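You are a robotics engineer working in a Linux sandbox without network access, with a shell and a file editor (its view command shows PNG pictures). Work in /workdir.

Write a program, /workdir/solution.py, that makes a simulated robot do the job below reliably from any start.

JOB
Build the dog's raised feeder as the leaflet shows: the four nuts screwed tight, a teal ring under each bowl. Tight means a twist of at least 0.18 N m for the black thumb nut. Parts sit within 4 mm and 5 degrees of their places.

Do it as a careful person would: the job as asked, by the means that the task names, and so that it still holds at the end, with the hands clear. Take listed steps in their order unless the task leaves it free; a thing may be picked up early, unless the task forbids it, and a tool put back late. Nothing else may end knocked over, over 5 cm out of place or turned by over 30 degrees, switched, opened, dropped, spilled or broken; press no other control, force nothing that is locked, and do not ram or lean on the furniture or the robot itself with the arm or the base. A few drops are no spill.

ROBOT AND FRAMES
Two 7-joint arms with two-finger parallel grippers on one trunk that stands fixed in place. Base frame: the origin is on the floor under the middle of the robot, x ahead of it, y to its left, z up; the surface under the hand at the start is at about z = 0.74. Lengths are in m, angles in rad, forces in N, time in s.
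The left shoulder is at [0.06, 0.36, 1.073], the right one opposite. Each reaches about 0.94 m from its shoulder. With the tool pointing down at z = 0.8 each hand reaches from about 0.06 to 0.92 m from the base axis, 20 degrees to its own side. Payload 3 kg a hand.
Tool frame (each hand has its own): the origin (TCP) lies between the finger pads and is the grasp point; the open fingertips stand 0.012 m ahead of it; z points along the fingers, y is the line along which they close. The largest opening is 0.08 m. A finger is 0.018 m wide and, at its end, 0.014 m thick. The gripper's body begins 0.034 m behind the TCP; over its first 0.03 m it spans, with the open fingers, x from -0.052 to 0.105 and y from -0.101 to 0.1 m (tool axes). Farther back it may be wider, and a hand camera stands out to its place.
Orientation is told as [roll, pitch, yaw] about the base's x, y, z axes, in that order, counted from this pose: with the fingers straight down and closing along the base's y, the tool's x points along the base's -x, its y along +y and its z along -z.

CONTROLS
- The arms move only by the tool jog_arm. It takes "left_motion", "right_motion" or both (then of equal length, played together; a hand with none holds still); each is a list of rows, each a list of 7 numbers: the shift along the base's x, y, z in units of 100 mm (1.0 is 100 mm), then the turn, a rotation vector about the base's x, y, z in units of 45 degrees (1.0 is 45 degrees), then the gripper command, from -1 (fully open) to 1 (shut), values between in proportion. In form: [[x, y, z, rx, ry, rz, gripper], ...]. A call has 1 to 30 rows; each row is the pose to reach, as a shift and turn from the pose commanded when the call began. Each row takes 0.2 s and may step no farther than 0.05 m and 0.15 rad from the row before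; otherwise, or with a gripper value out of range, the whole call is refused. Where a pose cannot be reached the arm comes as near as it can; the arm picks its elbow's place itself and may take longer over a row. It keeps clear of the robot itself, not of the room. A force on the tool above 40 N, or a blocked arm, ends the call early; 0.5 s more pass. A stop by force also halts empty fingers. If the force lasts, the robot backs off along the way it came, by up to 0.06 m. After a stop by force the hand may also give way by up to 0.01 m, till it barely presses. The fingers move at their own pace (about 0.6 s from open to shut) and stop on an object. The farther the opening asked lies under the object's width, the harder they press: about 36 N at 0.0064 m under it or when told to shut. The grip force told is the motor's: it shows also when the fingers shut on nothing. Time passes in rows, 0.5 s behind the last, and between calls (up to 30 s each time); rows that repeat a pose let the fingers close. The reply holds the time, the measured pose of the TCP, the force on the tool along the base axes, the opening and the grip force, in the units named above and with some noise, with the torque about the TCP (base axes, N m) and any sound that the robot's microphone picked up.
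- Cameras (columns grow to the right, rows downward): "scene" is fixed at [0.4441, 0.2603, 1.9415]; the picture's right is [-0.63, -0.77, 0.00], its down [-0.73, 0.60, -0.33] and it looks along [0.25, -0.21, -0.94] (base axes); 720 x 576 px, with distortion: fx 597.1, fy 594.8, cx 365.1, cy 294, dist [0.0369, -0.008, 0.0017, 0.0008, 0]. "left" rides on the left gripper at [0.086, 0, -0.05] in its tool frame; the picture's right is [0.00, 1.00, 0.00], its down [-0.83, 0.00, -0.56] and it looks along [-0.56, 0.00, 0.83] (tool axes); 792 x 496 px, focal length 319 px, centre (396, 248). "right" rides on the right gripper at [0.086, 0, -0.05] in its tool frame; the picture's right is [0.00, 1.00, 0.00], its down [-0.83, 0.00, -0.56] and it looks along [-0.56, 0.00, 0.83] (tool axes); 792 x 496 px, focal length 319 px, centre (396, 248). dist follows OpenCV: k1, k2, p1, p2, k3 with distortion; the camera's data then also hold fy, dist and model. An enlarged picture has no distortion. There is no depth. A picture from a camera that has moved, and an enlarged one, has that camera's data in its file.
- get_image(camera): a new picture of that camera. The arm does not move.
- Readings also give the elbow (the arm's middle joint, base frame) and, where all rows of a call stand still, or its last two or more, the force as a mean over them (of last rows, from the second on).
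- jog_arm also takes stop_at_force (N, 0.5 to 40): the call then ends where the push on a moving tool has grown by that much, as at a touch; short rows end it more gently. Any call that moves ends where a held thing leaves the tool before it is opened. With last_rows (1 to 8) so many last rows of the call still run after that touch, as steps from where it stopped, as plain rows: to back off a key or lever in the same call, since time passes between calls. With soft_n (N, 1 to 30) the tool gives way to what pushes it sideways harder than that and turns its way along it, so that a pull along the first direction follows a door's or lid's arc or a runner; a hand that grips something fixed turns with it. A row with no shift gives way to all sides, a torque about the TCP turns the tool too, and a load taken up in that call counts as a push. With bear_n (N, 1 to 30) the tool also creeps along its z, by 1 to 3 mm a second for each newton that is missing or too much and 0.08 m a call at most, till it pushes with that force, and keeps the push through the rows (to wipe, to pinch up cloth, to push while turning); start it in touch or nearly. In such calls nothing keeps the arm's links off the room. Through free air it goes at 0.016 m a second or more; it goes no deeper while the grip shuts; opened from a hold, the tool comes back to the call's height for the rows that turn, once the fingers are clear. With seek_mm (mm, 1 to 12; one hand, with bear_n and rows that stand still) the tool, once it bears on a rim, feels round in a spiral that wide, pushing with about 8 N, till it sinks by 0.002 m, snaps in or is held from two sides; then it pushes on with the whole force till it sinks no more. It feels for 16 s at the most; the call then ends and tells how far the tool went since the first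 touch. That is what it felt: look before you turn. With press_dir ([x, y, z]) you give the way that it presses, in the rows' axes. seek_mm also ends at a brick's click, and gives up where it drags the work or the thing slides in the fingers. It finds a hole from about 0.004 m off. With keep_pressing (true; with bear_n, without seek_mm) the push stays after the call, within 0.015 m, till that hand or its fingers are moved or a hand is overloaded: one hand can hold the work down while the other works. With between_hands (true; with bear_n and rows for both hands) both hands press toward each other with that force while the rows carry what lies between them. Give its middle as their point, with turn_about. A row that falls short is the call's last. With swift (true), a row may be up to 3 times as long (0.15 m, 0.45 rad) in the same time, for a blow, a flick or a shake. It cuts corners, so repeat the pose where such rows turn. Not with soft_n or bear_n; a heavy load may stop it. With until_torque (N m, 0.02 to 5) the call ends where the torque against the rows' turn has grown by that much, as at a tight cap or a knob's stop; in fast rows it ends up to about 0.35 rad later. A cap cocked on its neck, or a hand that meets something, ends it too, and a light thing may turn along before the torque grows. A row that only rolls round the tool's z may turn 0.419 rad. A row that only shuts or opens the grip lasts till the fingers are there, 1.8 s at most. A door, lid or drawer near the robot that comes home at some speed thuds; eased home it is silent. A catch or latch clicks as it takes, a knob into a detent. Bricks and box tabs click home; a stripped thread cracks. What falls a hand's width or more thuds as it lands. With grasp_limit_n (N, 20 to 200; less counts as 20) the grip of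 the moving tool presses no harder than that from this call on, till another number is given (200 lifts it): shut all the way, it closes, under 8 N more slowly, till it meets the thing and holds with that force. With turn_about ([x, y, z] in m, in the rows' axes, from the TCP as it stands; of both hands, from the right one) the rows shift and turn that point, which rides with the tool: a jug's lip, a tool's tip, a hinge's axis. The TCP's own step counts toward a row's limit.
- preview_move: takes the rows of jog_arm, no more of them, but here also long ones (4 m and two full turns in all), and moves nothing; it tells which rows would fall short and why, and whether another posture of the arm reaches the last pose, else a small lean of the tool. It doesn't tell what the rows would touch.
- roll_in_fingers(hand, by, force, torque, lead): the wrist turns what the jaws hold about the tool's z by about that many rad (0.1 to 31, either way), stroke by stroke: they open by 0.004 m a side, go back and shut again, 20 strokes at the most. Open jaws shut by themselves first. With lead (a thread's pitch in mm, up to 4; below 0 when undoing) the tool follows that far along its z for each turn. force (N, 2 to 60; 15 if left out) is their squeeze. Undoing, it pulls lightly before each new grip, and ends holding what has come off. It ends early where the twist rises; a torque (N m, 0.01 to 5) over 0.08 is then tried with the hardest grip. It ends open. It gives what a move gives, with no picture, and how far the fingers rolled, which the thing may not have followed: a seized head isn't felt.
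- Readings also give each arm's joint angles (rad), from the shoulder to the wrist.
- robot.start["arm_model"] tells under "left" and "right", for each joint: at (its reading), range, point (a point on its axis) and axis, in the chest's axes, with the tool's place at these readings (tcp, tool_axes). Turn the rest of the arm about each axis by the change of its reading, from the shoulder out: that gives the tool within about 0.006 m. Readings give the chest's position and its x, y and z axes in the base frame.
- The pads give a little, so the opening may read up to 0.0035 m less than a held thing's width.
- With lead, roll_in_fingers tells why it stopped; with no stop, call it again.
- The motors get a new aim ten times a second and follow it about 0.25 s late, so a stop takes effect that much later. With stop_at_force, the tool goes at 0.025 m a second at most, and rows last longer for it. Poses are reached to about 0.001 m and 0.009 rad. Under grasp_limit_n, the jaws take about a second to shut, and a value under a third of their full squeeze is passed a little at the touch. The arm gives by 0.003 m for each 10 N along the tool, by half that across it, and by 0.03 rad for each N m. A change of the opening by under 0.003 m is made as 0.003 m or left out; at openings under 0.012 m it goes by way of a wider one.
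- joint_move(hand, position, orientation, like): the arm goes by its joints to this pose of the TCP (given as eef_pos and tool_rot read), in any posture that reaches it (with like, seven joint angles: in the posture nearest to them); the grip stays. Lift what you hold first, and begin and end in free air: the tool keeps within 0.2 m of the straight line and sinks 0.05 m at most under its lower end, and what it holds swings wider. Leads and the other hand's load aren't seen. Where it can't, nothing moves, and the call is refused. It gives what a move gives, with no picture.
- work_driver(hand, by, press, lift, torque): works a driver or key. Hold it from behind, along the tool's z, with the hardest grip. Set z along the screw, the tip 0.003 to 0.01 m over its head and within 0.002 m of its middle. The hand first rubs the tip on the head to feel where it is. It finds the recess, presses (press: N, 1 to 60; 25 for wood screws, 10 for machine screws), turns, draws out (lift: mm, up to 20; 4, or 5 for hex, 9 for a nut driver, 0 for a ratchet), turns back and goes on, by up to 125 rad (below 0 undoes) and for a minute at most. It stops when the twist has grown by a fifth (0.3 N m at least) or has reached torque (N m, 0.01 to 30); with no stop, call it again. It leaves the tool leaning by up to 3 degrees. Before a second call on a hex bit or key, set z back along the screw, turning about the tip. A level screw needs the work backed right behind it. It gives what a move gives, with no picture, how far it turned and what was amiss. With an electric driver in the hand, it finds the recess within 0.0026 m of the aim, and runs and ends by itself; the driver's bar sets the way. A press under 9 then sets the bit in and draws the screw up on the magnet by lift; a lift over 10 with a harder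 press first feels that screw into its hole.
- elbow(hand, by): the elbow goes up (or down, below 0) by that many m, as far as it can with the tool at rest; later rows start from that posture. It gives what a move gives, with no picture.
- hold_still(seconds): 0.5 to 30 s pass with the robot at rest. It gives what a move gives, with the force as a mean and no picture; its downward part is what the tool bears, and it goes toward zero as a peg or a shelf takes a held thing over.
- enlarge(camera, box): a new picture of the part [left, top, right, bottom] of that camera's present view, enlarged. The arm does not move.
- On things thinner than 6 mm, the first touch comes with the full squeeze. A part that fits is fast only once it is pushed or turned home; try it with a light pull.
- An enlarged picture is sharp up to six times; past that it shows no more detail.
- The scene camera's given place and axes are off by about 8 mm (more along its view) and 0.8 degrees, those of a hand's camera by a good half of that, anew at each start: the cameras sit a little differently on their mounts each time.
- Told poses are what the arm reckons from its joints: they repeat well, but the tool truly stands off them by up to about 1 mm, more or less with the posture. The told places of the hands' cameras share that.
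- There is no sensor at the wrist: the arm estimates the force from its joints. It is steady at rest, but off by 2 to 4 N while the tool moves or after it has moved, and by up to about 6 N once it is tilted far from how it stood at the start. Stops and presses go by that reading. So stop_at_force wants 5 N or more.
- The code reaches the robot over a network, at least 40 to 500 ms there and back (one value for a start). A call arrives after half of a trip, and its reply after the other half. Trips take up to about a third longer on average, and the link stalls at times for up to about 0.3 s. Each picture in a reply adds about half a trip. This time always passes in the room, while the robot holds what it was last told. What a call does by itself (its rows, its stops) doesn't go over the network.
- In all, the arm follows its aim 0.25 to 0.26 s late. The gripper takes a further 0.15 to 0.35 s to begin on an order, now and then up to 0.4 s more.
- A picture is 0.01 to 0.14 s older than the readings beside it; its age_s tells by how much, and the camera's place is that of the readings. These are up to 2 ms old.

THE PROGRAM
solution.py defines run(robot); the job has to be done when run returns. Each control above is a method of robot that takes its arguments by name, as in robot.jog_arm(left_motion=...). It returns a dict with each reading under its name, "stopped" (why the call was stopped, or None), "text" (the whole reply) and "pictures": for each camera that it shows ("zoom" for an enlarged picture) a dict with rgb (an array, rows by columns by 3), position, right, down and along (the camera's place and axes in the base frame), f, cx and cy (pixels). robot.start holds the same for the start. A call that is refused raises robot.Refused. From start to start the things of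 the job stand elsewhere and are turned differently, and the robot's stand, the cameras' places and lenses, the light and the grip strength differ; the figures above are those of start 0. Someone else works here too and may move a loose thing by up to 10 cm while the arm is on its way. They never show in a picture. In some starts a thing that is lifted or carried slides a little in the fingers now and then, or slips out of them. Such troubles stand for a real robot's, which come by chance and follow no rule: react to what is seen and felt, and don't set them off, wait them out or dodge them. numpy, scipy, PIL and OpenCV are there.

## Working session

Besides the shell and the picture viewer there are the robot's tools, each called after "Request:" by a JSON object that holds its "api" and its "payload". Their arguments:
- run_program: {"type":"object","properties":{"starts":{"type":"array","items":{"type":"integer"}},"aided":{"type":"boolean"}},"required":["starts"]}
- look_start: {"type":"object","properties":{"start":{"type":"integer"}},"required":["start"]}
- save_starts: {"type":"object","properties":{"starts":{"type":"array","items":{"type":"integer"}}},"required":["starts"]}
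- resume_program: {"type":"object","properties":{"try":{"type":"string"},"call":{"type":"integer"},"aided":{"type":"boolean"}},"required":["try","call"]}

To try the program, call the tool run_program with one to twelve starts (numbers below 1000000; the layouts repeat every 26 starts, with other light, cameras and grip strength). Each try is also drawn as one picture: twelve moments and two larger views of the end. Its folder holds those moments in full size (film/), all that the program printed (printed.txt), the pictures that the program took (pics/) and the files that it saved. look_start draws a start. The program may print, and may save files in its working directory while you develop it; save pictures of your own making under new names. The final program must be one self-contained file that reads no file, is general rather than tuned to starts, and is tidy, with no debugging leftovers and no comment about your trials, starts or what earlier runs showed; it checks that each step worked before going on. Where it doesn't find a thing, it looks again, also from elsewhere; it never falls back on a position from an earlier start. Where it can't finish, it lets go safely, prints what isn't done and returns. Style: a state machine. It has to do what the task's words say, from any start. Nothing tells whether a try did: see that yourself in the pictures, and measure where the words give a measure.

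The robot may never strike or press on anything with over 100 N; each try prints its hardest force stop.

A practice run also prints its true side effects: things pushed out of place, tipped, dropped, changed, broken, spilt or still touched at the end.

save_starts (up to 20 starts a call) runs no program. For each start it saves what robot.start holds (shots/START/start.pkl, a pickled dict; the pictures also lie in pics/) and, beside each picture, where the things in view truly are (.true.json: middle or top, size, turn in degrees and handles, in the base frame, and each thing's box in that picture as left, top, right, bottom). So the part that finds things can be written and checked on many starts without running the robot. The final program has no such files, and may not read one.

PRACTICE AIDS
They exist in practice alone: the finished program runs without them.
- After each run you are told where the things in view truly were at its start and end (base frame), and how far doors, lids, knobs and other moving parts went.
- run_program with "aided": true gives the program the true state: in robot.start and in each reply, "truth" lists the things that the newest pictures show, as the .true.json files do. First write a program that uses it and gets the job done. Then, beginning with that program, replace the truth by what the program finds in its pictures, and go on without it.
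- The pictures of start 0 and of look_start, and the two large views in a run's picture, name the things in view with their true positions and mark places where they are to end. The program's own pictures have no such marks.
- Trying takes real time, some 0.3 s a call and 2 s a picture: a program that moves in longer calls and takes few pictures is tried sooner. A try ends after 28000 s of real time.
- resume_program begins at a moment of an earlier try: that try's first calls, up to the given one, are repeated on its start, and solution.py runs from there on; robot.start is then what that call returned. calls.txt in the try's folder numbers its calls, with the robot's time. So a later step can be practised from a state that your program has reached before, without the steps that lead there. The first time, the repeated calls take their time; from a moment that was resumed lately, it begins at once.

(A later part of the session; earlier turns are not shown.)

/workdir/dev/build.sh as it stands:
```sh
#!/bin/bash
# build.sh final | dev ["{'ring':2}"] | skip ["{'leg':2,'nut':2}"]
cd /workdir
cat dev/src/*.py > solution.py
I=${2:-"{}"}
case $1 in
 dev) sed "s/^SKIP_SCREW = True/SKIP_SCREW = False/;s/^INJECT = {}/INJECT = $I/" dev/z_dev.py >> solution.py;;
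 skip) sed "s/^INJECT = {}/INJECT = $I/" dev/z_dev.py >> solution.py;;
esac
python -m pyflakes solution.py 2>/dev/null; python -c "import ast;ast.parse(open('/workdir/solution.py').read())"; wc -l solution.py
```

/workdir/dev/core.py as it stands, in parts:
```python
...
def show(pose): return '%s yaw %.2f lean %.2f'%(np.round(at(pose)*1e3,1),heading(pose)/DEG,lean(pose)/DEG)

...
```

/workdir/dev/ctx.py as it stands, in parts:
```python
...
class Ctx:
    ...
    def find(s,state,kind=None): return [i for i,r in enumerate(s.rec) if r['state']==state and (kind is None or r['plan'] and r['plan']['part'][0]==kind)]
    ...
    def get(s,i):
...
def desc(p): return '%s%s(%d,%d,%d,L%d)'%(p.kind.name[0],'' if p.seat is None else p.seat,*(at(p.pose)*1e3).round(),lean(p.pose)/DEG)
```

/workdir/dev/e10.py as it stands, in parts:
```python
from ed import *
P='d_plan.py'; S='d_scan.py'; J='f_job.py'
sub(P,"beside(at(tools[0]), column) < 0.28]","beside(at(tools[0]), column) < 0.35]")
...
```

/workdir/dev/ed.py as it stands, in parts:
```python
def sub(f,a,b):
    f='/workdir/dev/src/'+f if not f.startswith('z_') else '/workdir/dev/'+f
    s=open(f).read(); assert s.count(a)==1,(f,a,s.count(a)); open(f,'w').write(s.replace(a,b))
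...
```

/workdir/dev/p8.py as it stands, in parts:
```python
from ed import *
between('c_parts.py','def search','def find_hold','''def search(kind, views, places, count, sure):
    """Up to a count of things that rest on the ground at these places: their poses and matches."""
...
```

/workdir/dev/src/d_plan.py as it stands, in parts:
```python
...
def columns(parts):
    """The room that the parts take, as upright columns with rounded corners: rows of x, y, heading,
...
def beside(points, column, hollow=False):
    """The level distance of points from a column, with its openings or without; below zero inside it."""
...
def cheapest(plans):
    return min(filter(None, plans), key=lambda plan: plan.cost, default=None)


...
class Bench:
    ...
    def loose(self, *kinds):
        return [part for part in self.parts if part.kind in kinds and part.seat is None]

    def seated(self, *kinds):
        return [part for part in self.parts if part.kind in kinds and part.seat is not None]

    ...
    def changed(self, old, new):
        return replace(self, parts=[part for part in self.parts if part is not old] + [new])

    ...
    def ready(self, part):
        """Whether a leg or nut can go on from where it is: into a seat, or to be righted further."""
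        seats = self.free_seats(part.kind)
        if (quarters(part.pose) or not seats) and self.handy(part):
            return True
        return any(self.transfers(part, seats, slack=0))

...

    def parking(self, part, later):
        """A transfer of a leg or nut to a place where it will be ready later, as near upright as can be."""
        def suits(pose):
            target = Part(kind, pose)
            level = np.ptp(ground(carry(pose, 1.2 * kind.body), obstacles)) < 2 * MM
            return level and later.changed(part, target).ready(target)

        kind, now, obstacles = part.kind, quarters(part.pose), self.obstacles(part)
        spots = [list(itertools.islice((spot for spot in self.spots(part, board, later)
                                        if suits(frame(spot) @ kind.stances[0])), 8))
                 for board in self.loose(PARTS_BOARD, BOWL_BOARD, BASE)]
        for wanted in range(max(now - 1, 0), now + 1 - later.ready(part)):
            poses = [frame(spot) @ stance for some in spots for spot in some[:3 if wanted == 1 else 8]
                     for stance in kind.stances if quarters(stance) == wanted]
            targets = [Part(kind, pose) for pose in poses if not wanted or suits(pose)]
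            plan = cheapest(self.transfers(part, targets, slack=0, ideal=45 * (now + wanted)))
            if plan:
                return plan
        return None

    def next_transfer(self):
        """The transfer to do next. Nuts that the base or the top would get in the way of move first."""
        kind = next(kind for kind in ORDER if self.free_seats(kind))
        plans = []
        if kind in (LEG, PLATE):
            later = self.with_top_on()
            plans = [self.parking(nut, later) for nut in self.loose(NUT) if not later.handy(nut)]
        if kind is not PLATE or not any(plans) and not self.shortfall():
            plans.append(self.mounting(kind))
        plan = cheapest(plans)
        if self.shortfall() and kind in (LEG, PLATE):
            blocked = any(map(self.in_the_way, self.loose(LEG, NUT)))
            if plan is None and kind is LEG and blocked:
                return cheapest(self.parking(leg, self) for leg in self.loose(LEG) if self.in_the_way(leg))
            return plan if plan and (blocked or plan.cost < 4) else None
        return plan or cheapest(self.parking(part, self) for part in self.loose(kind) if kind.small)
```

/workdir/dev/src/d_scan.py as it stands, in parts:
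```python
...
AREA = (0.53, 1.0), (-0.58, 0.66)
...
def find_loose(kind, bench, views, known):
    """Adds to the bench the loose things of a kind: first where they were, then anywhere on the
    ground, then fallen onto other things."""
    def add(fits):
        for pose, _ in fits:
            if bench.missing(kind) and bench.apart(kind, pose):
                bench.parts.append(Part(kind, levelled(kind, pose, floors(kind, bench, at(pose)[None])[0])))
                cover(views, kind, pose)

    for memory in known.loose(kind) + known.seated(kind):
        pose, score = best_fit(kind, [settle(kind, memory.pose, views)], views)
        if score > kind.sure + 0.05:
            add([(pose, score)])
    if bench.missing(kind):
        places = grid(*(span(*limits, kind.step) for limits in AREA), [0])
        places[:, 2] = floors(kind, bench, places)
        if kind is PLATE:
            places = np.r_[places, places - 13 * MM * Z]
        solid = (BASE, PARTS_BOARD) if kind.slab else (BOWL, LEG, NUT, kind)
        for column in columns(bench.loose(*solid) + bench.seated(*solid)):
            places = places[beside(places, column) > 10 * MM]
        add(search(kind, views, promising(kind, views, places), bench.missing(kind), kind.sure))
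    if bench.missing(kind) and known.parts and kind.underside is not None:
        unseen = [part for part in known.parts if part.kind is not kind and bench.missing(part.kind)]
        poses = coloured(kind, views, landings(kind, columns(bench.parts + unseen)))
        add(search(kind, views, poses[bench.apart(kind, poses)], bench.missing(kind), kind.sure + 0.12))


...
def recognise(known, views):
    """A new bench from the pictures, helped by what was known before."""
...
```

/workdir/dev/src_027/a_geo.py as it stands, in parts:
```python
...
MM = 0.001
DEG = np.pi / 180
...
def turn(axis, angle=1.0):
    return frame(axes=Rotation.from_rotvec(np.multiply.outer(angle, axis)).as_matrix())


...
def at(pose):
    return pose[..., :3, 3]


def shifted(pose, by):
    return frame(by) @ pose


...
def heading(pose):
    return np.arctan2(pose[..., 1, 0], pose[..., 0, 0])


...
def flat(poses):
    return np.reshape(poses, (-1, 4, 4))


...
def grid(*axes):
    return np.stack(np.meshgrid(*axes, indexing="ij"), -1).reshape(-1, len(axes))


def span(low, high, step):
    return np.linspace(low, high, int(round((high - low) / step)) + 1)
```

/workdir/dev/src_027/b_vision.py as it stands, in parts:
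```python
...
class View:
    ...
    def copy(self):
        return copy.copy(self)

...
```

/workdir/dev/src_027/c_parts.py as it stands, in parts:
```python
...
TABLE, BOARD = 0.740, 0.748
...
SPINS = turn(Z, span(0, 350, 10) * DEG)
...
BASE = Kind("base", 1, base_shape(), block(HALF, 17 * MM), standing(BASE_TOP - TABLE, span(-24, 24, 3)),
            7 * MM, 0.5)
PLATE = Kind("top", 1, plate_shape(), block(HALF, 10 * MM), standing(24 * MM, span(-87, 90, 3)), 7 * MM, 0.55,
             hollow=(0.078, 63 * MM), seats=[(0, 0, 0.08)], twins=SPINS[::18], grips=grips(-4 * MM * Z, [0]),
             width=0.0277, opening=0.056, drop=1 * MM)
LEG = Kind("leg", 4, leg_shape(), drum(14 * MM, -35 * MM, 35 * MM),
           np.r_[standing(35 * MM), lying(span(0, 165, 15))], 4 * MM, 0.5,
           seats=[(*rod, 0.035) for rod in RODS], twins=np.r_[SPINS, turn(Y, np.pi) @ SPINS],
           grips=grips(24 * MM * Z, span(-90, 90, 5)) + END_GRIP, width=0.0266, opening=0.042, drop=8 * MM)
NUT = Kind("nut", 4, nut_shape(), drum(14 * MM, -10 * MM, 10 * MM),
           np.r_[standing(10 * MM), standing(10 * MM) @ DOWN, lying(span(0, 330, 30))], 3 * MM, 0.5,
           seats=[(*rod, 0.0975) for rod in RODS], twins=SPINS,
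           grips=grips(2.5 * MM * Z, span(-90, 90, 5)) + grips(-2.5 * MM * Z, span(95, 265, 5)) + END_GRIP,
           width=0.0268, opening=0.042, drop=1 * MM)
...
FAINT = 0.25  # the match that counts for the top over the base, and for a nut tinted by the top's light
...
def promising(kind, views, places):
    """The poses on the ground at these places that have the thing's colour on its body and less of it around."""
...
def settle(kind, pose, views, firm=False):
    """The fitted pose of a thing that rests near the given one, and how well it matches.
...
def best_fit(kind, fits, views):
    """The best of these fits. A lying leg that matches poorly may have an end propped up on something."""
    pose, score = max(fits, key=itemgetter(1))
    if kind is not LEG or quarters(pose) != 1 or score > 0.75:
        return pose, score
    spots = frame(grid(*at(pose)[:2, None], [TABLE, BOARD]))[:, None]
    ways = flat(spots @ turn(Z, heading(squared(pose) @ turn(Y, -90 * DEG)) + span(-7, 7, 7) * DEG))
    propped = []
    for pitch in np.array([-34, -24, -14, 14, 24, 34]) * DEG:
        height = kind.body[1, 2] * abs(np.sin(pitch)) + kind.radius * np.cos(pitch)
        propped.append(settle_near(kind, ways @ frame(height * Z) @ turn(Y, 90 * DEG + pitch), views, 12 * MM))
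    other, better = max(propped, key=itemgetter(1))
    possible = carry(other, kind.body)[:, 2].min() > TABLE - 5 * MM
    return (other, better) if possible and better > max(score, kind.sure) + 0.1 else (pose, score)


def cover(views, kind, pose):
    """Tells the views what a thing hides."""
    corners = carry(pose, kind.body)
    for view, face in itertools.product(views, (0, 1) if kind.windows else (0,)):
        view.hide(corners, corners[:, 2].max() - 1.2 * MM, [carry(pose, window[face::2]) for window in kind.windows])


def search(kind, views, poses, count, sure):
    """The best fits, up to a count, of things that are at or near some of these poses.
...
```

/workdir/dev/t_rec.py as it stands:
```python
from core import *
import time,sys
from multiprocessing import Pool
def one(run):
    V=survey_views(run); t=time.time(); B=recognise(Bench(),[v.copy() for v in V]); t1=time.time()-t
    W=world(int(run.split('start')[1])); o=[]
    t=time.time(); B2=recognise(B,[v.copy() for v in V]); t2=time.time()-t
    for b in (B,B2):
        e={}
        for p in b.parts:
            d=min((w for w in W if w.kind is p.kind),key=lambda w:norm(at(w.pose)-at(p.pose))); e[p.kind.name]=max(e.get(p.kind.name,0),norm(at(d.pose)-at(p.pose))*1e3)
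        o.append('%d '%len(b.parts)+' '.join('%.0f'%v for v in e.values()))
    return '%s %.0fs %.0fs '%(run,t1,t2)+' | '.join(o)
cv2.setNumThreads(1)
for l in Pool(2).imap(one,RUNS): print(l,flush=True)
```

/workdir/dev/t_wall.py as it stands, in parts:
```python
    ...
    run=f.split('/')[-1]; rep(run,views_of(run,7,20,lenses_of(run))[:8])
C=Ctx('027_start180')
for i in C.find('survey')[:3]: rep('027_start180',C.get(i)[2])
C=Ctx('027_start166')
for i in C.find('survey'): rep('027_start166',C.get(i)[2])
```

View /workdir/dev/s1.png

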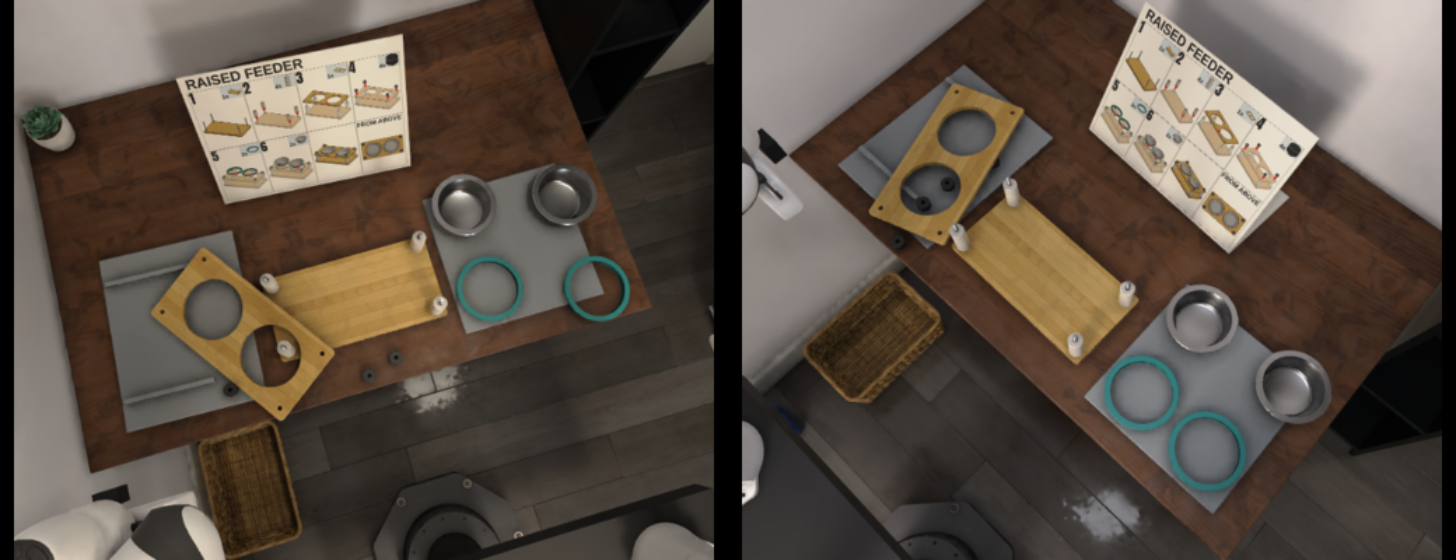

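```bash
cd /workdir/dev; export OMP_NUM_THREADS=1 OPENBLAS_NUM_THREADS=1; cat > t_top.py <<'E'
from ctx import *
import time
C=Ctx('028_start180'); i=C.find('survey')[-1]; B,P,V=C.get(i); print(len(V))
b=recognise(B,[v.copy() for v in V[:8]]); top=b.loose(PLATE)[0]; print(desc(top),heading(top.pose)/DEG)
for n in (8,20,24):
    W=[v.copy() for v in V[:n]]
    for p in b.loose(BASE)+b.seated(LEG): cover(W,p.kind,p.pose)
    q,s=settle(PLATE,top.pose,W); print(n,show(q),round(s,2))
    W=[v.copy() for v in V[:n]]
    q,s=settle(PLATE,top.pose,W); print(n,'uncovered',show(q),round(s,2))
    W=[v.copy() for v in V[:n]]
    for p in b.loose(BASE)+b.seated(LEG): cover(W,p.kind,p.pose)
    places = grid(*(span(*limits, PLATE.step) for limits in AREA), [BOARD]); places = np.r_[places, places - 13 * MM * Z]
    places = places[beside(places, columns([b.base])[0]) > 10 * MM]
    print('  search',[(show(p),round(s,2)) for p,s in search(PLATE,W,promising(PLATE,W,places),1,0.2)])
E
python t_top.py; sed -n 176,270p src/b_vision.py
```

```text
24
t(724,327,765,L5) -54.31053136878294
8 [724.5 326.8 765. ] yaw -54.32 lean 6.29 0.58
8 uncovered [723.7 327.3 767.9] yaw -54.72 lean 6.17 0.63
  search [('[724.4 326.8 765.3] yaw -54.31 lean 5.88', np.float64(0.58))]
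20 [723.9 327.3 768. ] yaw -54.78 lean 6.00 0.6
20 uncovered [723.9 327.3 768. ] yaw -54.76 lean 6.05 0.58
  search [('[723.6 327.2 764.1] yaw -54.60 lean 3.19', np.float64(0.49))]
24 [723.6 327.1 768.2] yaw -54.79 lean 5.86 0.57
24 uncovered [723.6 327.1 768.3] yaw -54.78 lean 5.92 0.55
  search [('[723.3 327.  763.8] yaw -54.63 lean 2.69', np.float64(0.46))]
    if colour is None:
        return change
    inner, outer = view.likeness(colour, inside), view.likeness(colour, outside)
    drop = np.minimum((inner - outer).max(-1), 2 * inner.min(-1) + 0.4)
    return np.where(silhouette, np.clip(drop, -0.1, 2 * change), change)


def match(shape, poses, views, gap, stride=1):
    """How well (up to 1) the pictures show the shape at each pose, give or take the gap.
    A picture counts the more, the larger it shows the thing."""
    total, count, points = np.zeros((3, len(poses)))
    for view in views:
        pixels, size = view.project(at(poses)), norm(shape.edges[:, 0], axis=1).max()
        scale = view.focal / norm(at(poses) - at(view.eye), axis=1)
        shown = np.flatnonzero((abs(pixels - view.size / 2) < view.size / 2 + 2 * size * scale[:, None]).all(1))
        for some in np.array_split(shown, len(shown) // 1000 + 1):
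            place, pixels, normals, silhouette, seen = view.trace(shape, poses[some], stride)
            width = view.focal * gap / norm(place - at(view.eye), axis=-1, keepdims=True)
            step = normals * np.maximum(width, 2)
            change = contrast(view, shape.colour, pixels - step, pixels + step, silhouette)
            weight = seen * np.where(silhouette | ~silhouette.any(1, keepdims=True), 1, 0.3)
            total[some] += scale[some] ** 2 * (weight * np.tanh(change / 0.3)).sum(1)
            count[some] += scale[some] ** 2 * weight.sum(1)
            points[some] += weight.sum(1)
    return total / (count + 1e-9) * np.minimum(points / (0.25 * len(shape.edges) / stride), 1)


def find_edges(view, shape, pose, reach):
    """For each outline point in view: the offset (px) of the nearest clear edge, and its weight."""
    traced = view.trace(shape, pose[None])
    place, pixels, normals, silhouette = (column[traced[-1]] for column in traced[:-1])
    scale = view.focal / ((place - at(view.eye)) @ view.eye[:3, 2])
    step = np.maximum(reach * scale, 2.5) / 10
    ticks = np.arange(-11, 12)
    line = pixels[:, None] + (normals * step[:, None])[:, None] * ticks[:, None]
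    half = (normals * np.maximum(step, 0.7)[:, None])[:, None]
    aside = normals[:, None, ::-1] * [1, -1] * np.clip(0.4 * MM * scale, 0.7, 3)[:, None, None]
    pairs = [(line + k * aside - half, line + k * aside + half) for k in (-1, 0, 1)]
    strength = np.mean([contrast(view, shape.colour, *pair, silhouette[:, None]) for pair in pairs], 0)
    slope = norm(sum(sample(view.rgb, a) - sample(view.rgb, b) for a, b in pairs), axis=-1)
    before, here, after = slope[:, :-2], slope[:, 1:-1], slope[:, 2:]
    merit = np.tanh(strength[:, 1:-1] / 0.15) * (here >= np.maximum(before, after))
    best = np.arange(len(place)), (merit * np.exp(-(ticks[1:-1] / 12) ** 2)).argmax(1)
    bend = np.minimum(before[best] - 2 * here[best] + after[best], -1e-6)
    offset = (best[1] - 10 + np.clip((before[best] - after[best]) / (2 * bend), -1, 1)) * step
    weight = np.clip(2.5 * merit[best] - 0.5, 0, 1)
    return place, normals, offset, weight, 10 * step, scale


def fit(shape, pose, views, freedom, reaches, pivot=None):
    """Moves the shape onto the edges in the pictures. Freedom says how far it may be expected to
    shift along and turn about the pivot's axes. Returns the pose and the share of its outline found."""
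    pivot = frame(at(pose)) if pivot is None else pivot
    ways = np.kron(np.eye(2), pivot[:3, :3]) * freedom
    moved, found = np.zeros(6), 0.0
    for reach in reaches:
        rows = []
        for view in views:
            place, normals, offset, weight, width, scale = find_edges(view, shape, pose, reach)
            pushes = ways[:3].T[:, None] + np.cross(ways[3:].T[:, None], place - at(pivot))
            slope = ((view.project(place + 1e-3 * pushes) - view.project(place)) * normals).sum(-1)
            worth = weight / max(4, len(place) / 12)
            rows.append(np.c_[1e3 * slope.T, offset, weight, worth, width, shape.doubt * scale])
        rows = np.concatenate(rows)
        if len(rows) < 12:
            return pose, 0.0
        slope, (offset, weight, worth, width, doubt) = rows[:, :6], rows[:, 6:].T
        change = np.zeros(6)
        for looseness in (0.6, 0.4, 0.3, 0.2, 0.2):
            trust = worth / ((looseness * width) ** 2 + doubt ** 2 + (offset - slope @ change) ** 2)
            change = np.linalg.solve(slope.T @ (slope * trust[:, None]) + np.eye(6),
                                     slope.T @ (trust * offset) - moved)
        moved += change
        found = np.mean(weight * (abs(offset - slope @ change) < 0.35 * width + doubt))
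        twist = ways @ change
        step = frame(at(pivot) + twist[:3]) @ turn(twist[3:]) @ frame(-at(pivot))
        pose, pivot = step @ pose, step @ pivot
    return pose, found


def find_mount(views, width, mount=None):
    """Where a hand's camera truly sits, from how it sees its own fingers."""
    shape, tool = finger_shape(width), views[0].tool
    for view in views:
        view.eye = tool @ MOUNT
    if mount is None:
        shifts = grid(span(-11, 11, 1), span(-11, 11, 1), span(-18, 18, 1.5)) * MM
        poses = tool @ frame(shifts @ MOUNT[:3, :3].T)
        pose = poses[match(shape, poses, views, 0.7 * MM, 4).argmax()]
    else:
        pose = tool @ MOUNT @ inv(mount)
    eye = tool @ MOUNT
    pose, found = fit(shape, pose, views, [8 * MM] * 3 + [0.5 * DEG] * 3,
                      MM * np.array([1.5, 1, 0.6, 0.4, 0.25, 0.25]))
    return inv(pose) @ eye, found
```

```bash
cd /workdir/dev; export OMP_NUM_THREADS=1 OPENBLAS_NUM_THREADS=1; cat > e11.py <<'E'
from ed import *
P='d_plan.py'; S='d_scan.py'; C='c_parts.py'
sub(C,'''A lying leg that matches poorly may have an end propped up on something."""
    pose, score = max(fits, key=itemgetter(1))
''','''The top or a lying leg that matches poorly may be propped up on something."""
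    pose, score = max(fits, key=itemgetter(1))
    if kind is PLATE and FAINT < score < 0.7:
        slants = turn(SPINS[::6, :3, 0] * 6 * DEG)
        poses = flat(shifted(pose @ slants, np.array([0, 12 * MM])[:, None, None] * Z))
        return max(fits + [settle(kind, slanted, views) for slanted in poses], key=itemgetter(1))
''')
sub(C,"span(-87, 90, 3)), 7 * MM, 0.55,","span(-87, 90, 3)), 7 * MM, 0.45,")
sub(S,"if score > kind.sure + 0.05:\n            add","if score > (0.65 if kind is PLATE else kind.sure + 0.05):\n            add")
sub(P,'''    def parking(self, part, later):
        """A transfer of a leg or nut to a place where it will be ready later, as near upright as can be."""
''','''    def parking(self, part, later, hinders=False):
        """A transfer of a leg or nut to a place where it will be ready later, as near upright as can be.
        One that is upright and ready where it is stays there, unless it hinders."""
''')
sub(P,"now + 1 - later.ready(part)):","now + (hinders or not later.ready(part))):")
sub(P,'''        return plan or cheapest(self.parking(part, self) for part in self.loose(kind) if kind.small)''','''        if plan is None and kind is PLATE:
            return cheapest(self.parking(nut, later, hinders=True) for nut in self.loose(NUT) for top in self.loose(kind)
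                            if norm(at(nut.pose) - at(top.pose)) < 0.08)
        return plan or cheapest(self.parking(part, self) for part in self.loose(kind) if kind.small)''')
sub(P,'''self.parking(nut, later, hinders=True) for nut in self.loose(NUT) for top in self.loose(kind)
                            if norm(at(nut.pose) - at(top.pose)) < 0.08)''','''self.parking(nut, later, hinders=True) for top in self.loose(PLATE)
                            for nut in self.loose(NUT) if norm(at(nut.pose) - at(top.pose)) < 0.08)''')
E
python e11.py; cat > t_top.py <<'E'
from ctx import *
import time,re
from multiprocessing import Pool
def one(run):
    C=Ctx(run); f=C.find('fetch','top')[0]; i=[k for k in C.find('survey') if k>f][0]; B,P,V=C.get(i); out=[]
    for n in sorted({8,len(V)}):
        t=time.time(); b=recognise(B,[v.copy() for v in V[:n]]); s='%s %d %.0fs '%(run,n,time.time()-t)+' '.join(show(p.pose) for p in b.loose(PLATE))+' '+' '.join(desc(p) for p in b.loose(NUT))
        for k in range(4):
            p=b.next_transfer()
            if not p: s+=' NONE'; break
            s+=' | %s->%s %.1f'%(desc(p.part),desc(p.target),p.cost); b=b.changed(p.part,p.target)
            if p.part.kind is PLATE: break
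        out.append(s)
    return '\n'.join(out)
cv2.setNumThreads(1)
for l in Pool(2).imap(one,['028_start180','028_start153','028_start160','028_start171','028_start174','027_start180','027_start166','027_start153']): print(l,flush=True)
E
timeout 570 python t_top.py
```

```text
028_start180 8 20s [721.8 327.2 771.5] yaw -54.51 lean 9.18 n(564,98,750,L0) n(583,34,750,L0) n(616,377,758,L0) NONE
028_start180 24 55s [722.2 327.5 771. ] yaw -54.57 lean 8.86 n(563,98,750,L0) n(583,34,750,L0) n(615,378,758,L0) NONE
028_start153 8 12s [753.6 504.9 775.4] yaw -72.29 lean 2.20 n(555,448,750,L0) n(817,439,760,L0) n(714,470,758,L0) n(648,472,758,L0) | n(714,470,758,L0)->n(701,641,758,L0) 8.9 | t(754,505,775,L2)->t0(706,181,841,L0) 1.1
028_start160 8 11s [745.6 457.5 775.5] yaw -85.24 lean 2.49 n(559,241,750,L0) n(577,322,758,L0) n(665,354,758,L0) n(723,342,758,L0) | t(746,457,775,L2)->t0(726,90,841,L0) 1.2
028_start171 8 8s [749.4 391.5 772. ] yaw -69.18 lean 0.00 n(558,325,750,L0) n(644,350,758,L0) n(591,237,750,L0) n(724,350,758,L0) | t(749,392,772,L0)->t0(725,85,841,L0) 4.0
028_start174 8 15s [700.5 375.3 775.7] yaw -51.82 lean 2.89 n(580,137,750,L0) n(647,283,758,L0) n(604,284,758,L0) n(629,264,752,L0) | t(700,375,776,L2)->t0(740,39,841,L0) 1.8
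028_start174 24 43s [700.5 375.4 775.5] yaw -51.84 lean 2.57 n(580,137,750,L0) n(647,283,758,L0) | t(700,375,775,L2)->t0(740,39,841,L0) 1.8
027_start180 8 16s [689.3 316.3 766.9] yaw -42.65 lean 6.44 n(564,98,750,L0) n(846,274,750,L179) n(563,385,754,L90) n(608,386,762,L90) | n(846,274,750,L179)->n(788,544,758,L180) 7.0 | n(563,385,754,L90)->n(613,-300,758,L0) 14.1 NONE
027_start166 8 3s [753.4 497.2 772. ] yaw -85.97 lean 0.00 n(604,365,758,L0) n(587,98,750,L0) n(672,369,758,L0) n(723,-344,758,L0) | t(753,497,772,L0)->t0(725,86,841,L0) 1.3
027_start153 8 32s  n(635,458,758,L0) n(555,448,750,L0) n(820,447,758,L0) NONE
027_start153 24 112s  n(635,458,758,L0) n(555,448,750,L0) NONE
```

```bash
cd /workdir/dev; export OMP_NUM_THREADS=1 OPENBLAS_NUM_THREADS=1; ./build.sh final; awk 'length>120{print FILENAME": "FNR}' ../solution.py; python fake.py 0 2>&1 | tail -1 & python fake.py 13 0.04 2>&1 | tail -1; wait; timeout 500 python t_rec.py | cut -c1-70; cp ../solution.py final_029.py; cp -r src src_029
```

```text
1784 solution.py
0 calls 314 troubles 1 [] {'CAL': 1, 'SUR': 3, 'DEC': 25, 'FET': 15, 'CAR': 15, 'LOW': 15, 'REL': 15, 'DRA': 1, 'TIG': 7, 'REC': 1, 'FIN': 1}
13 calls 504 troubles 15 [] {'CAL': 1, 'SUR': 16, 'DEC': 36, 'FET': 20, 'CAR': 20, 'LOW': 20, 'REL': 13, 'REC': 15, 'DRA': 1, 'TIG': 13, 'FIN': 1}
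011_start31 28s 2s 16 1 1 2 2 1 1 4 1 | 16 1 1 2 2 1 1 4 1
011_start37 29s 2s 16 1 1 1 2 0 2 3 2 | 16 1 1 1 2 0 2 3 2
011_start40 26s 3s 16 2 2 4 2 2 3 3 3 | 16 2 2 2 2 2 3 3 3
011_start46 31s 2s 16 2 1 3 2 1 3 4 2 | 16 2 1 4 2 1 1 4 2
013_start53 34s 4s 16 1 1 1 1 1 0 1 1 | 16 1 1 1 1 0 0 1 1
013_start55 38s 3s 16 4 1 4 3 1 2 6 5 | 16 4 1 4 3 1 2 6 5
013_start57 36s 3s 16 1 1 2 2 0 0 2 2 | 16 1 1 2 2 0 0 2 2
013_start58 60s 4s 16 1 0 1 2 0 1 2 2 | 16 1 1 1 2 0 1 2 2
013_start60 36s 3s 16 2 1 3 3 1 2 2 3 | 16 2 1 3 3 1 2 2 3
013_start64 38s 4s 16 1 1 2 2 1 2 1 2 | 16 1 1 2 2 1 2 1 2
013_start66 38s 3s 16 2 1 3 2 1 2 3 2 | 16 2 1 3 2 1 1 3 2
013_start71 37s 3s 16 2 3 3 3 2 3 4 3 | 16 2 3 3 3 2 3 4 3
013_start72 36s 3s 16 1 1 1 1 1 1 3 2 | 16 1 1 2 1 1 1 3 2
013_start73 54s 3s 16 2 0 3 2 0 2 1 1 | 16 2 0 3 2 0 2 1 1
013_start75 36s 3s 16 1 1 2 2 1 1 3 1 | 16 1 1 2 2 1 1 3 1
013_start77 34s 3s 16 1 1 1 2 1 1 1 2 | 16 1 1 1 2 1 1 2 2
```

Request:
{"api": "run_program", "payload": {"starts": [182,185,187,188,189,190,193,194,196,202]}}

```text
start 182: the program ran to its end; ended at 1440 s after 442 calls; force stops 0; side effects: none; picture: runs/029_start182/film.png
truly, at the start (base frame, m): feeder base middle [0.765, 0.085, 0.8], turned -90.0 degrees; feeder top middle [0.763, 0.483, 0.767], turned 0.0 degrees; white leg middle [0.903, 0.35, 0.783], turned 180.0 degrees; white leg middle [0.912, 0.233, 0.775], turned 175.0 degrees; white leg middle [0.708, 0.343, 0.783], turned -98.0 degrees; white leg middle [0.554, 0.305, 0.775], turned -89.0 degrees; teal ring middle [0.605, -0.254, 0.755], turned 96.0 degrees; small steel bowl middle [0.846, -0.197, 0.772], turned -1.0 degrees; teal ring middle [0.646, -0.445, 0.754], turned -67.0 degrees; small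 steel bowl middle [0.851, -0.407, 0.772], turned 162.0 degrees; black thumb nut middle [0.566, 0.234, 0.75], turned 178.0 degrees; black thumb nut middle [0.621, 0.142, 0.75], turned 121.0 degrees; black thumb nut middle [0.794, 0.352, 0.758], turned -176.0 degrees; black thumb nut middle [0.631, 0.226, 0.75], turned 25.0 degrees; grey bowl board middle [0.745, -0.275, 0.744], turned -90.0 degrees
truly, at the end (base frame, m): feeder base middle [0.725, 0.08, 0.8], turned -89.0 degrees; feeder top middle [0.724, 0.081, 0.836], turned 90.0 degrees; white leg middle [0.656, -0.08, 0.796], turned 141.0 degrees; white leg middle [0.793, 0.241, 0.796], turned 176.0 degrees; white leg middle [0.653, 0.24, 0.796], turned -97.0 degrees; white leg middle [0.797, -0.079, 0.796], turned -125.0 degrees; teal ring middle [0.725, 0.158, 0.836], turned 136.0 degrees; small steel bowl middle [0.723, 0.158, 0.822], turned 19.0 degrees; teal ring middle [0.723, 0.003, 0.836], turned -24.0 degrees; small steel bowl middle [0.721, 0.005, 0.822], turned 170.0 degrees; black thumb nut middle [0.794, 0.241, 0.851], turned 173.0 degrees; black thumb nut middle [0.796, -0.079, 0.851], turned 81.0 degrees; black thumb nut middle [0.654, 0.24, 0.851], turned -179.0 degrees; black thumb nut middle [0.656, -0.08, 0.851], turned -10.0 degrees

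start 185: the program ran to its end; ended at 1517 s after 459 calls; force stops 0; side effects: none; picture: runs/029_start185/film.png
truly, at the start (base frame, m): feeder base middle [0.765, 0.135, 0.8], turned -90.0 degrees; feeder top middle [0.763, 0.533, 0.767], turned 0.0 degrees; white leg middle [0.903, 0.4, 0.783], turned 180.0 degrees; white leg middle [0.72, 0.405, 0.783], turned 113.0 degrees; white leg middle [0.94, 0.341, 0.783], turned -26.0 degrees; white leg middle [0.768, 0.365, 0.783], turned 180.0 degrees; teal ring middle [0.665, -0.182, 0.755], turned -79.0 degrees; small steel bowl middle [0.876, -0.154, 0.772], turned -8.0 degrees; teal ring middle [0.642, -0.393, 0.754], turned 129.0 degrees; small steel bowl middle [0.827, -0.311, 0.772], turned 90.0 degrees; black thumb nut middle [0.934, 0.221, 0.75], turned -62.0 degrees; black thumb nut middle [0.576, 0.258, 0.75], turned 10.0 degrees; black thumb nut middle [0.631, 0.306, 0.75], turned 71.0 degrees; black thumb nut middle [0.568, 0.31, 0.75], turned -16.0 degrees; grey parts board middle [0.763, 0.485, 0.751], turned 0.0 degrees; grey bowl board middle [0.749, -0.233, 0.744], turned -90.0 degrees
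truly, at the end (base frame, m): feeder base middle [0.703, 0.135, 0.8], turned -90.0 degrees; feeder top middle [0.703, 0.135, 0.836], turned 91.0 degrees; white leg middle [0.774, -0.024, 0.796], turned -55.0 degrees; white leg middle [0.634, -0.026, 0.796], turned 151.0 degrees; teal ring middle [0.702, 0.213, 0.836], turned -48.0 degrees; small steel bowl middle [0.705, 0.214, 0.822], turned 25.0 degrees; teal ring middle [0.704, 0.057, 0.836], turned 176.0 degrees; small steel bowl middle [0.704, 0.058, 0.822], turned 123.0 degrees; black thumb nut middle [0.634, -0.025, 0.851], turned -90.0 degrees; black thumb nut middle [0.772, 0.295, 0.851], turned 6.0 degrees; black thumb nut middle [0.774, -0.025, 0.851], turned -81.0 degrees

start 187: the program ran to its end; ended at 1465 s after 461 calls; force stops 0; side effects: none; picture: runs/029_start187/film.png
truly, at the start (base frame, m): feeder base middle [0.765, 0.135, 0.8], turned -90.0 degrees; feeder top middle [0.763, 0.533, 0.767], turned 0.0 degrees; white leg middle [0.903, 0.4, 0.783], turned 180.0 degrees; white leg middle [0.768, 0.399, 0.783], turned 119.0 degrees; white leg middle [0.951, 0.229, 0.775], turned -3.0 degrees; white leg middle [0.583, 0.16, 0.775], turned 99.0 degrees; teal ring middle [0.667, -0.147, 0.755], turned 90.0 degrees; small steel bowl middle [0.845, -0.161, 0.772], turned 61.0 degrees; teal ring middle [0.613, -0.376, 0.753], turned 152.0 degrees; small steel bowl middle [0.84, -0.376, 0.772], turned 109.0 degrees; black thumb nut middle [0.55, 0.434, 0.75], turned -22.0 degrees; black thumb nut middle [0.598, 0.31, 0.75], turned -56.0 degrees; black thumb nut middle [0.634, 0.16, 0.75], turned -170.0 degrees; black thumb nut middle [0.568, 0.358, 0.751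], turned -174.0 degrees; grey bowl board middle [0.745, -0.225, 0.744], turned -90.0 degrees
truly, at the end (base frame, m): feeder base middle [0.703, 0.138, 0.8], turned -91.0 degrees; feeder top middle [0.702, 0.139, 0.836], turned 89.0 degrees; white leg middle [0.77, -0.022, 0.796], turned -45.0 degrees; white leg middle [0.63, -0.021, 0.796], turned 78.0 degrees; teal ring middle [0.703, 0.217, 0.836], turned 120.0 degrees; small steel bowl middle [0.702, 0.217, 0.822], turned 97.0 degrees; teal ring middle [0.702, 0.061, 0.836], turned -143.0 degrees; small steel bowl middle [0.701, 0.062, 0.822], turned 137.0 degrees; black thumb nut middle [0.774, 0.297, 0.851], turned -51.0 degrees; black thumb nut middle [0.634, 0.299, 0.851], turned -45.0 degrees; black thumb nut middle [0.631, -0.021, 0.851], turned 174.0 degrees; black thumb nut middle [0.771, -0.023, 0.851], turned 133.0 degrees

start 188: the program ran to its end; ended at 1681 s after 490 calls; force stops 0; side effects: none; picture: runs/029_start188/film.png
truly, at the start (base frame, m): feeder base middle [0.765, 0.085, 0.8], turned -90.0 degrees; feeder top middle [0.762, 0.495, 0.767], turned -1.0 degrees; white leg middle [0.901, 0.361, 0.783], turned 179.0 degrees; white leg middle [0.626, 0.368, 0.783], turned -175.0 degrees; white leg middle [0.587, 0.256, 0.775], turned -164.0 degrees; white leg middle [0.61, 0.112, 0.775], turned -49.0 degrees; teal ring middle [0.667, -0.197, 0.755], turned 90.0 degrees; small steel bowl middle [0.823, -0.197, 0.772], turned 90.0 degrees; teal ring middle [0.611, -0.403, 0.753], turned 118.0 degrees; small steel bowl middle [0.889, -0.375, 0.772], turned -149.0 degrees; black thumb nut middle [0.929, 0.22, 0.75], turned -8.0 degrees; black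 thumb nut middle [0.604, 0.2, 0.75], turned 136.0 degrees; black thumb nut middle [0.628, 0.017, 0.75], turned -124.0 degrees; black thumb nut middle [0.582, 0.306, 0.758], turned -180.0 degrees; grey bowl board middle [0.745, -0.275, 0.744], turned -90.0 degrees; grey parts board middle [0.761, 0.447, 0.751], turned -1.0 degrees
truly, at the end (base frame, m): feeder base middle [0.732, 0.081, 0.8], turned -90.0 degrees; feeder top middle [0.732, 0.08, 0.836], turned 90.0 degrees; white leg middle [0.803, 0.24, 0.796], turned 159.0 degrees; white leg middle [0.8, -0.08, 0.796], turned 165.0 degrees; white leg middle [0.66, -0.079, 0.796], turned -59.0 degrees; teal ring middle [0.667, -0.197, 0.755], turned 90.0 degrees; small steel bowl middle [0.823, -0.197, 0.772], turned 90.0 degrees; teal ring middle [0.611, -0.403, 0.753], turned 118.0 degrees; small steel bowl middle [0.889, -0.375, 0.772], turned -149.0 degrees; black thumb nut middle [0.929, 0.22, 0.75], turned -8.0 degrees; black thumb nut middle [0.801, -0.08, 0.851], turned 132.0 degrees; black thumb nut middle [0.661, -0.079, 0.851], turned 171.0 degrees; black thumb nut middle [0.663, 0.241, 0.851], turned 167.0 degrees
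Not found: 1 nut(s)
fetch: the hand did not get to the nut
Not found: 1 nut(s)
fetch: the hand did not get to the nut
fetch: the hand did not get to the nut
fetch: the hand did not get to the nut
fetch: the hand did not get to the nut
fetch: the hand did not get to the nut
Not done: 1 nut(s) not in place
Not done: 2 ring(s) not in place
Not done: 2 bowl(s) not in place
Not done: 2 nut(s) not tight

start 189: the program ran to its end; ended at 1494 s after 467 calls; force stops 0; side effects: none; picture: runs/029_start189/film.png
truly, at the start (base frame, m): feeder base middle [0.765, 0.085, 0.8], turned -90.0 degrees; feeder top middle [0.763, 0.483, 0.767], turned 0.0 degrees; white leg middle [0.903, 0.35, 0.783], turned -180.0 degrees; white leg middle [0.554, 0.251, 0.775], turned -102.0 degrees; white leg middle [0.813, 0.35, 0.783], turned 180.0 degrees; white leg middle [0.623, 0.21, 0.775], turned -148.0 degrees; teal ring middle [0.661, -0.201, 0.755], turned 89.0 degrees; small steel bowl middle [0.843, -0.192, 0.772], turned -2.0 degrees; teal ring middle [0.605, -0.404, 0.754], turned -38.0 degrees; small steel bowl middle [0.804, -0.431, 0.772], turned -108.0 degrees; black thumb nut middle [0.632, 0.267, 0.75], turned 78.0 degrees; black thumb nut middle [0.554, 0.187, 0.75], turned -16.0 degrees; black thumb nut middle [0.639, 0.118, 0.75], turned 89.0 degrees; black thumb nut middle [0.59, 0.126, 0.75], turned -128.0 degrees; grey bowl board middle [0.738, -0.281, 0.744], turned -91.0 degrees; grey parts board middle [0.763, 0.435, 0.751], turned 0.0 degrees
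truly, at the end (base frame, m): feeder base middle [0.724, 0.076, 0.8], turned -90.0 degrees; feeder top middle [0.724, 0.075, 0.836], turned 90.0 degrees; white leg middle [0.793, 0.236, 0.796], turned 162.0 degrees; white leg middle [0.796, -0.084, 0.796], turned -121.0 degrees; white leg middle [0.655, -0.085, 0.796], turned 151.0 degrees; white leg middle [0.652, 0.236, 0.796], turned -149.0 degrees; teal ring middle [0.723, 0.153, 0.836], turned 117.0 degrees; small steel bowl middle [0.723, 0.154, 0.822], turned 8.0 degrees; teal ring middle [0.725, -0.005, 0.836], turned 26.0 degrees; small steel bowl middle [0.724, -0.006, 0.822], turned -80.0 degrees; black thumb nut middle [0.655, -0.084, 0.851], turned 38.0 degrees; black thumb nut middle [0.793, 0.237, 0.851], turned -31.0 degrees; black thumb nut middle [0.653, 0.236, 0.851], turned 19.0 degrees; black thumb nut middle [0.795, -0.083, 0.851], turned -125.0 degrees
fetch: the fingers missed the nut

start 190: the program ran to its end; ended at 1549 s after 482 calls; force stops 0; side effects: none; picture: runs/029_start190/film.png
truly, at the start (base frame, m): feeder base middle [0.765, 0.085, 0.8], turned -90.0 degrees; feeder top middle [0.763, 0.483, 0.767], turned 0.0 degrees; white leg middle [0.903, 0.35, 0.783], turned 180.0 degrees; white leg middle [0.858, 0.315, 0.783], turned 180.0 degrees; white leg middle [0.705, 0.355, 0.783], turned 34.0 degrees; white leg middle [0.81, 0.351, 0.783], turned 112.0 degrees; teal ring middle [0.667, -0.197, 0.755], turned 90.0 degrees; small steel bowl middle [0.823, -0.197, 0.772], turned 90.0 degrees; teal ring middle [0.637, -0.409, 0.755], turned -120.0 degrees; small steel bowl middle [0.883, -0.395, 0.772], turned -48.0 degrees; black thumb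 nut middle [0.928, 0.244, 0.75], turned -68.0 degrees; black thumb nut middle [0.634, 0.074, 0.75], turned 103.0 degrees; black thumb nut middle [0.59, 0.161, 0.75], turned -161.0 degrees; black thumb nut middle [0.607, 0.246, 0.75], turned 159.0 degrees; grey bowl board middle [0.745, -0.275, 0.744], turned -90.0 degrees; grey parts board middle [0.763, 0.435, 0.751], turned 0.0 degrees
truly, at the end (base frame, m): feeder base middle [0.726, 0.085, 0.8], turned -90.0 degrees; feeder top middle [0.726, 0.086, 0.836], turned 90.0 degrees; white leg middle [0.798, 0.245, 0.796], turned 159.0 degrees; white leg middle [0.795, -0.075, 0.796], turned -137.0 degrees; white leg middle [0.654, -0.075, 0.796], turned 3.0 degrees; teal ring middle [0.726, 0.164, 0.836], turned 120.0 degrees; small steel bowl middle [0.724, 0.006, 0.822], turned 127.0 degrees; teal ring middle [0.725, 0.007, 0.836], turned -77.0 degrees; small steel bowl middle [0.725, 0.163, 0.822], turned -10.0 degrees; black thumb nut middle [0.797, 0.244, 0.851], turned 33.0 degrees; black thumb nut middle [0.654, -0.074, 0.851], turned 95.0 degrees; black thumb nut middle [0.794, -0.075, 0.851], turned -151.0 degrees; black thumb nut middle [0.657, 0.246, 0.851], turned 134.0 degrees
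fetch: stopped in row 5 (left hand): the held thing left the tool; the commanded pose is now the measured one

start 193: the program ran to its end; ended at 1595 s after 466 calls; force stops 0; side effects: none; picture: runs/029_start193/film.png
truly, at the start (base frame, m): feeder base middle [0.765, 0.085, 0.8], turned -90.0 degrees; feeder top middle [0.763, 0.483, 0.767], turned 0.0 degrees; white leg middle [0.903, 0.35, 0.783], turned -180.0 degrees; white leg middle [0.858, 0.315, 0.783], turned -180.0 degrees; white leg middle [0.948, 0.188, 0.775], turned -61.0 degrees; white leg middle [0.799, 0.345, 0.783], turned 173.0 degrees; teal ring middle [0.667, -0.197, 0.755], turned 90.0 degrees; small steel bowl middle [0.843, -0.18, 0.772], turned 88.0 degrees; teal ring middle [0.634, -0.413, 0.754], turned -64.0 degrees; small steel bowl middle [0.857, -0.408, 0.772], turned 154.0 degrees; black thumb nut middle [0.552, 0.3, 0.753], turned 93.0 degrees; black thumb nut middle [0.615, 0.202, 0.75], turned -92.0 degrees; black thumb nut middle [0.586, 0.252, 0.75], turned -91.0 degrees; black thumb nut middle [0.62, 0.071, 0.75], turned -5.0 degrees; grey bowl board middle [0.745, -0.275, 0.744], turned -90.0 degrees
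truly, at the end (base frame, m): feeder base middle [0.725, 0.086, 0.8], turned -90.0 degrees; feeder top middle [0.726, 0.087, 0.836], turned 90.0 degrees; white leg middle [0.796, 0.245, 0.796], turned 149.0 degrees; white leg middle [0.654, -0.074, 0.796], turned 110.0 degrees; white leg middle [0.794, -0.074, 0.796], turned -78.0 degrees; teal ring middle [0.727, 0.166, 0.836], turned 121.0 degrees; small steel bowl middle [0.725, 0.165, 0.822], turned 106.0 degrees; teal ring middle [0.724, 0.009, 0.836], turned -21.0 degrees; small steel bowl middle [0.724, 0.009, 0.822], turned -180.0 degrees; black thumb nut middle [0.794, -0.074, 0.851], turned 9.0 degrees; black thumb nut middle [0.656, 0.246, 0.851], turned -159.0 degrees; black thumb nut middle [0.796, 0.246, 0.851], turned -94.0 degrees; black thumb nut middle [0.654, -0.074, 0.851], turned -33.0 degrees
fetch: stopped in row 5 (right hand): the held thing left the tool; the commanded pose is now the measured one

start 194: the program ran to its end; ended at 1659 s after 498 calls; force stops 0; side effects: none; picture: runs/029_start194/film.png
truly, at the start (base frame, m): feeder base middle [0.765, 0.185, 0.8], turned -90.0 degrees; feeder top middle [0.763, 0.583, 0.767], turned 0.0 degrees; white leg middle [0.881, 0.452, 0.783], turned 59.0 degrees; white leg middle [0.722, 0.457, 0.783], turned -68.0 degrees; white leg middle [0.589, 0.437, 0.783], turned 139.0 degrees; white leg middle [0.622, 0.333, 0.775], turned 46.0 degrees; teal ring middle [0.667, -0.097, 0.755], turned 90.0 degrees; small steel bowl middle [0.823, -0.097, 0.772], turned 90.0 degrees; teal ring middle [0.621, -0.305, 0.754], turned -46.0 degrees; small steel bowl middle [0.819, -0.312, 0.772], turned -88.0 degrees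; black thumb nut middle [0.591, 0.27, 0.75], turned -159.0 degrees; black thumb nut middle [0.941, 0.289, 0.75], turned 68.0 degrees; black thumb nut middle [0.591, 0.178, 0.75], turned 174.0 degrees; black thumb nut middle [0.609, 0.116, 0.75], turned 93.0 degrees; grey bowl board middle [0.745, -0.175, 0.744], turned -90.0 degrees
truly, at the end (base frame, m): feeder base middle [0.702, 0.188, 0.8], turned -91.0 degrees; feeder top middle [0.701, 0.189, 0.836], turned 89.0 degrees; white leg middle [0.768, 0.026, 0.796], turned 9.0 degrees; white leg middle [0.628, 0.03, 0.796], turned -116.0 degrees; white leg middle [0.635, 0.349, 0.796], turned 129.0 degrees; teal ring middle [0.703, 0.268, 0.836], turned 118.0 degrees; small steel bowl middle [0.705, 0.269, 0.822], turned 140.0 degrees; teal ring middle [0.699, 0.112, 0.836], turned 27.0 degrees; small steel bowl middle [0.699, 0.112, 0.822], turned -57.0 degrees; black thumb nut middle [0.636, 0.35, 0.851], turned -173.0 degrees; black thumb nut middle [0.629, 0.03, 0.851], turned -2.0 degrees; black thumb nut middle [0.776, 0.347, 0.851], turned -135.0 degrees; black thumb nut middle [0.769, 0.027, 0.851], turned 48.0 degrees
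fetch: the nut is not where it was

start 196: the program ran to its end; ended at 1375 s after 424 calls; force stops 0; side effects: none; picture: runs/029_start196/film.png
truly, at the start (base frame, m): feeder base middle [0.815, 0.085, 0.8], turned -90.0 degrees; feeder top middle [0.813, 0.483, 0.767], turned 0.0 degrees; white leg middle [0.953, 0.35, 0.783], turned 180.0 degrees; white leg middle [0.818, 0.356, 0.783], turned -173.0 degrees; white leg middle [0.863, 0.35, 0.783], turned 180.0 degrees; white leg middle [0.628, 0.079, 0.775], turned -28.0 degrees; teal ring middle [0.669, -0.21, 0.755], turned 28.0 degrees; small steel bowl middle [0.873, -0.197, 0.772], turned 90.0 degrees; teal ring middle [0.698, -0.415, 0.755], turned -174.0 degrees; small steel bowl middle [0.896, -0.442, 0.771], turned 9.0 degrees; black thumb nut middle [0.751, 0.359, 0.758], turned -143.0 degrees; black thumb nut middle [0.607, 0.317, 0.75], turned 76.0 degrees; black thumb nut middle [0.693, 0.35, 0.758], turned 180.0 degrees; black thumb nut middle [0.659, 0.163, 0.75], turned -41.0 degrees; grey bowl board middle [0.795, -0.275, 0.744], turned -90.0 degrees; grey parts board middle [0.813, 0.435, 0.751], turned 0.0 degrees
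truly, at the end (base frame, m): feeder base middle [0.731, 0.082, 0.8], turned -92.0 degrees; feeder top middle [0.73, 0.083, 0.836], turned 88.0 degrees; white leg middle [0.807, 0.239, 0.796], turned 138.0 degrees; white leg middle [0.668, 0.245, 0.796], turned 174.0 degrees; white leg middle [0.654, -0.074, 0.796], turned 157.0 degrees; white leg middle [0.793, -0.08, 0.796], turned -89.0 degrees; teal ring middle [0.732, 0.161, 0.836], turned 54.0 degrees; small steel bowl middle [0.734, 0.162, 0.822], turned 120.0 degrees; teal ring middle [0.728, 0.004, 0.836], turned -146.0 degrees; small steel bowl middle [0.729, 0.003, 0.822], turned 41.0 degrees; black thumb nut middle [0.668, 0.245, 0.851], turned 148.0 degrees; black thumb nut middle [0.808, 0.239, 0.851], turned 38.0 degrees; black thumb nut middle [0.654, -0.074, 0.851], turned 139.0 degrees; black thumb nut middle [0.794, -0.08, 0.851], turned -63.0 degrees

start 202: the program ran to its end; ended at 1563 s after 500 calls; force stops 0; side effects: none; picture: runs/029_start202/film.png
truly, at the start (base frame, m): feeder base middle [0.765, 0.185, 0.8], turned -90.0 degrees; feeder top middle [0.76, 0.587, 0.767], turned 0.0 degrees; white leg middle [0.901, 0.455, 0.783], turned -180.0 degrees; white leg middle [0.944, 0.308, 0.775], turned 164.0 degrees; white leg middle [0.549, 0.355, 0.753], turned 171.0 degrees; white leg middle [0.6, 0.326, 0.775], turned -28.0 degrees; teal ring middle [0.667, -0.097, 0.755], turned 90.0 degrees; small steel bowl middle [0.823, -0.136, 0.772], turned 86.0 degrees; teal ring middle [0.667, -0.253, 0.755], turned 90.0 degrees; small steel bowl middle [0.858, -0.341, 0.771], turned -66.0 degrees; black thumb nut middle [0.926, 0.256, 0.75], turned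 85.0 degrees; black thumb nut middle [0.669, 0.468, 0.758], turned -3.0 degrees; black thumb nut middle [0.605, 0.24, 0.75], turned 86.0 degrees; black thumb nut middle [0.593, 0.443, 0.758], turned 12.0 degrees; grey bowl board middle [0.745, -0.175, 0.744], turned -90.0 degrees
truly, at the end (base frame, m): feeder base middle [0.69, 0.18, 0.8], turned -92.0 degrees; feeder top middle [0.689, 0.18, 0.836], turned 88.0 degrees; white leg middle [0.756, 0.018, 0.796], turned 132.0 degrees; white leg middle [0.616, 0.022, 0.796], turned -136.0 degrees; teal ring middle [0.691, 0.258, 0.836], turned 115.0 degrees; small steel bowl middle [0.69, 0.257, 0.822], turned 155.0 degrees; teal ring middle [0.688, 0.102, 0.836], turned 119.0 degrees; small steel bowl middle [0.688, 0.101, 0.822], turned -35.0 degrees; black thumb nut middle [0.756, 0.018, 0.851], turned 80.0 degrees; black thumb nut middle [0.616, 0.022, 0.851], turned -59.0 degrees; black thumb nut middle [0.765, 0.338, 0.851], turned 102.0 degrees; black thumb nut middle [0.625, 0.342, 0.851], turned -18.0 degrees
fetch: stopped in row 12 (left hand): the held thing left the tool; the commanded pose is now the measured one
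fetch: stopped in row 9 (left hand): the held thing left the tool; the commanded pose is now the measured one
release: the top is not where it was
```

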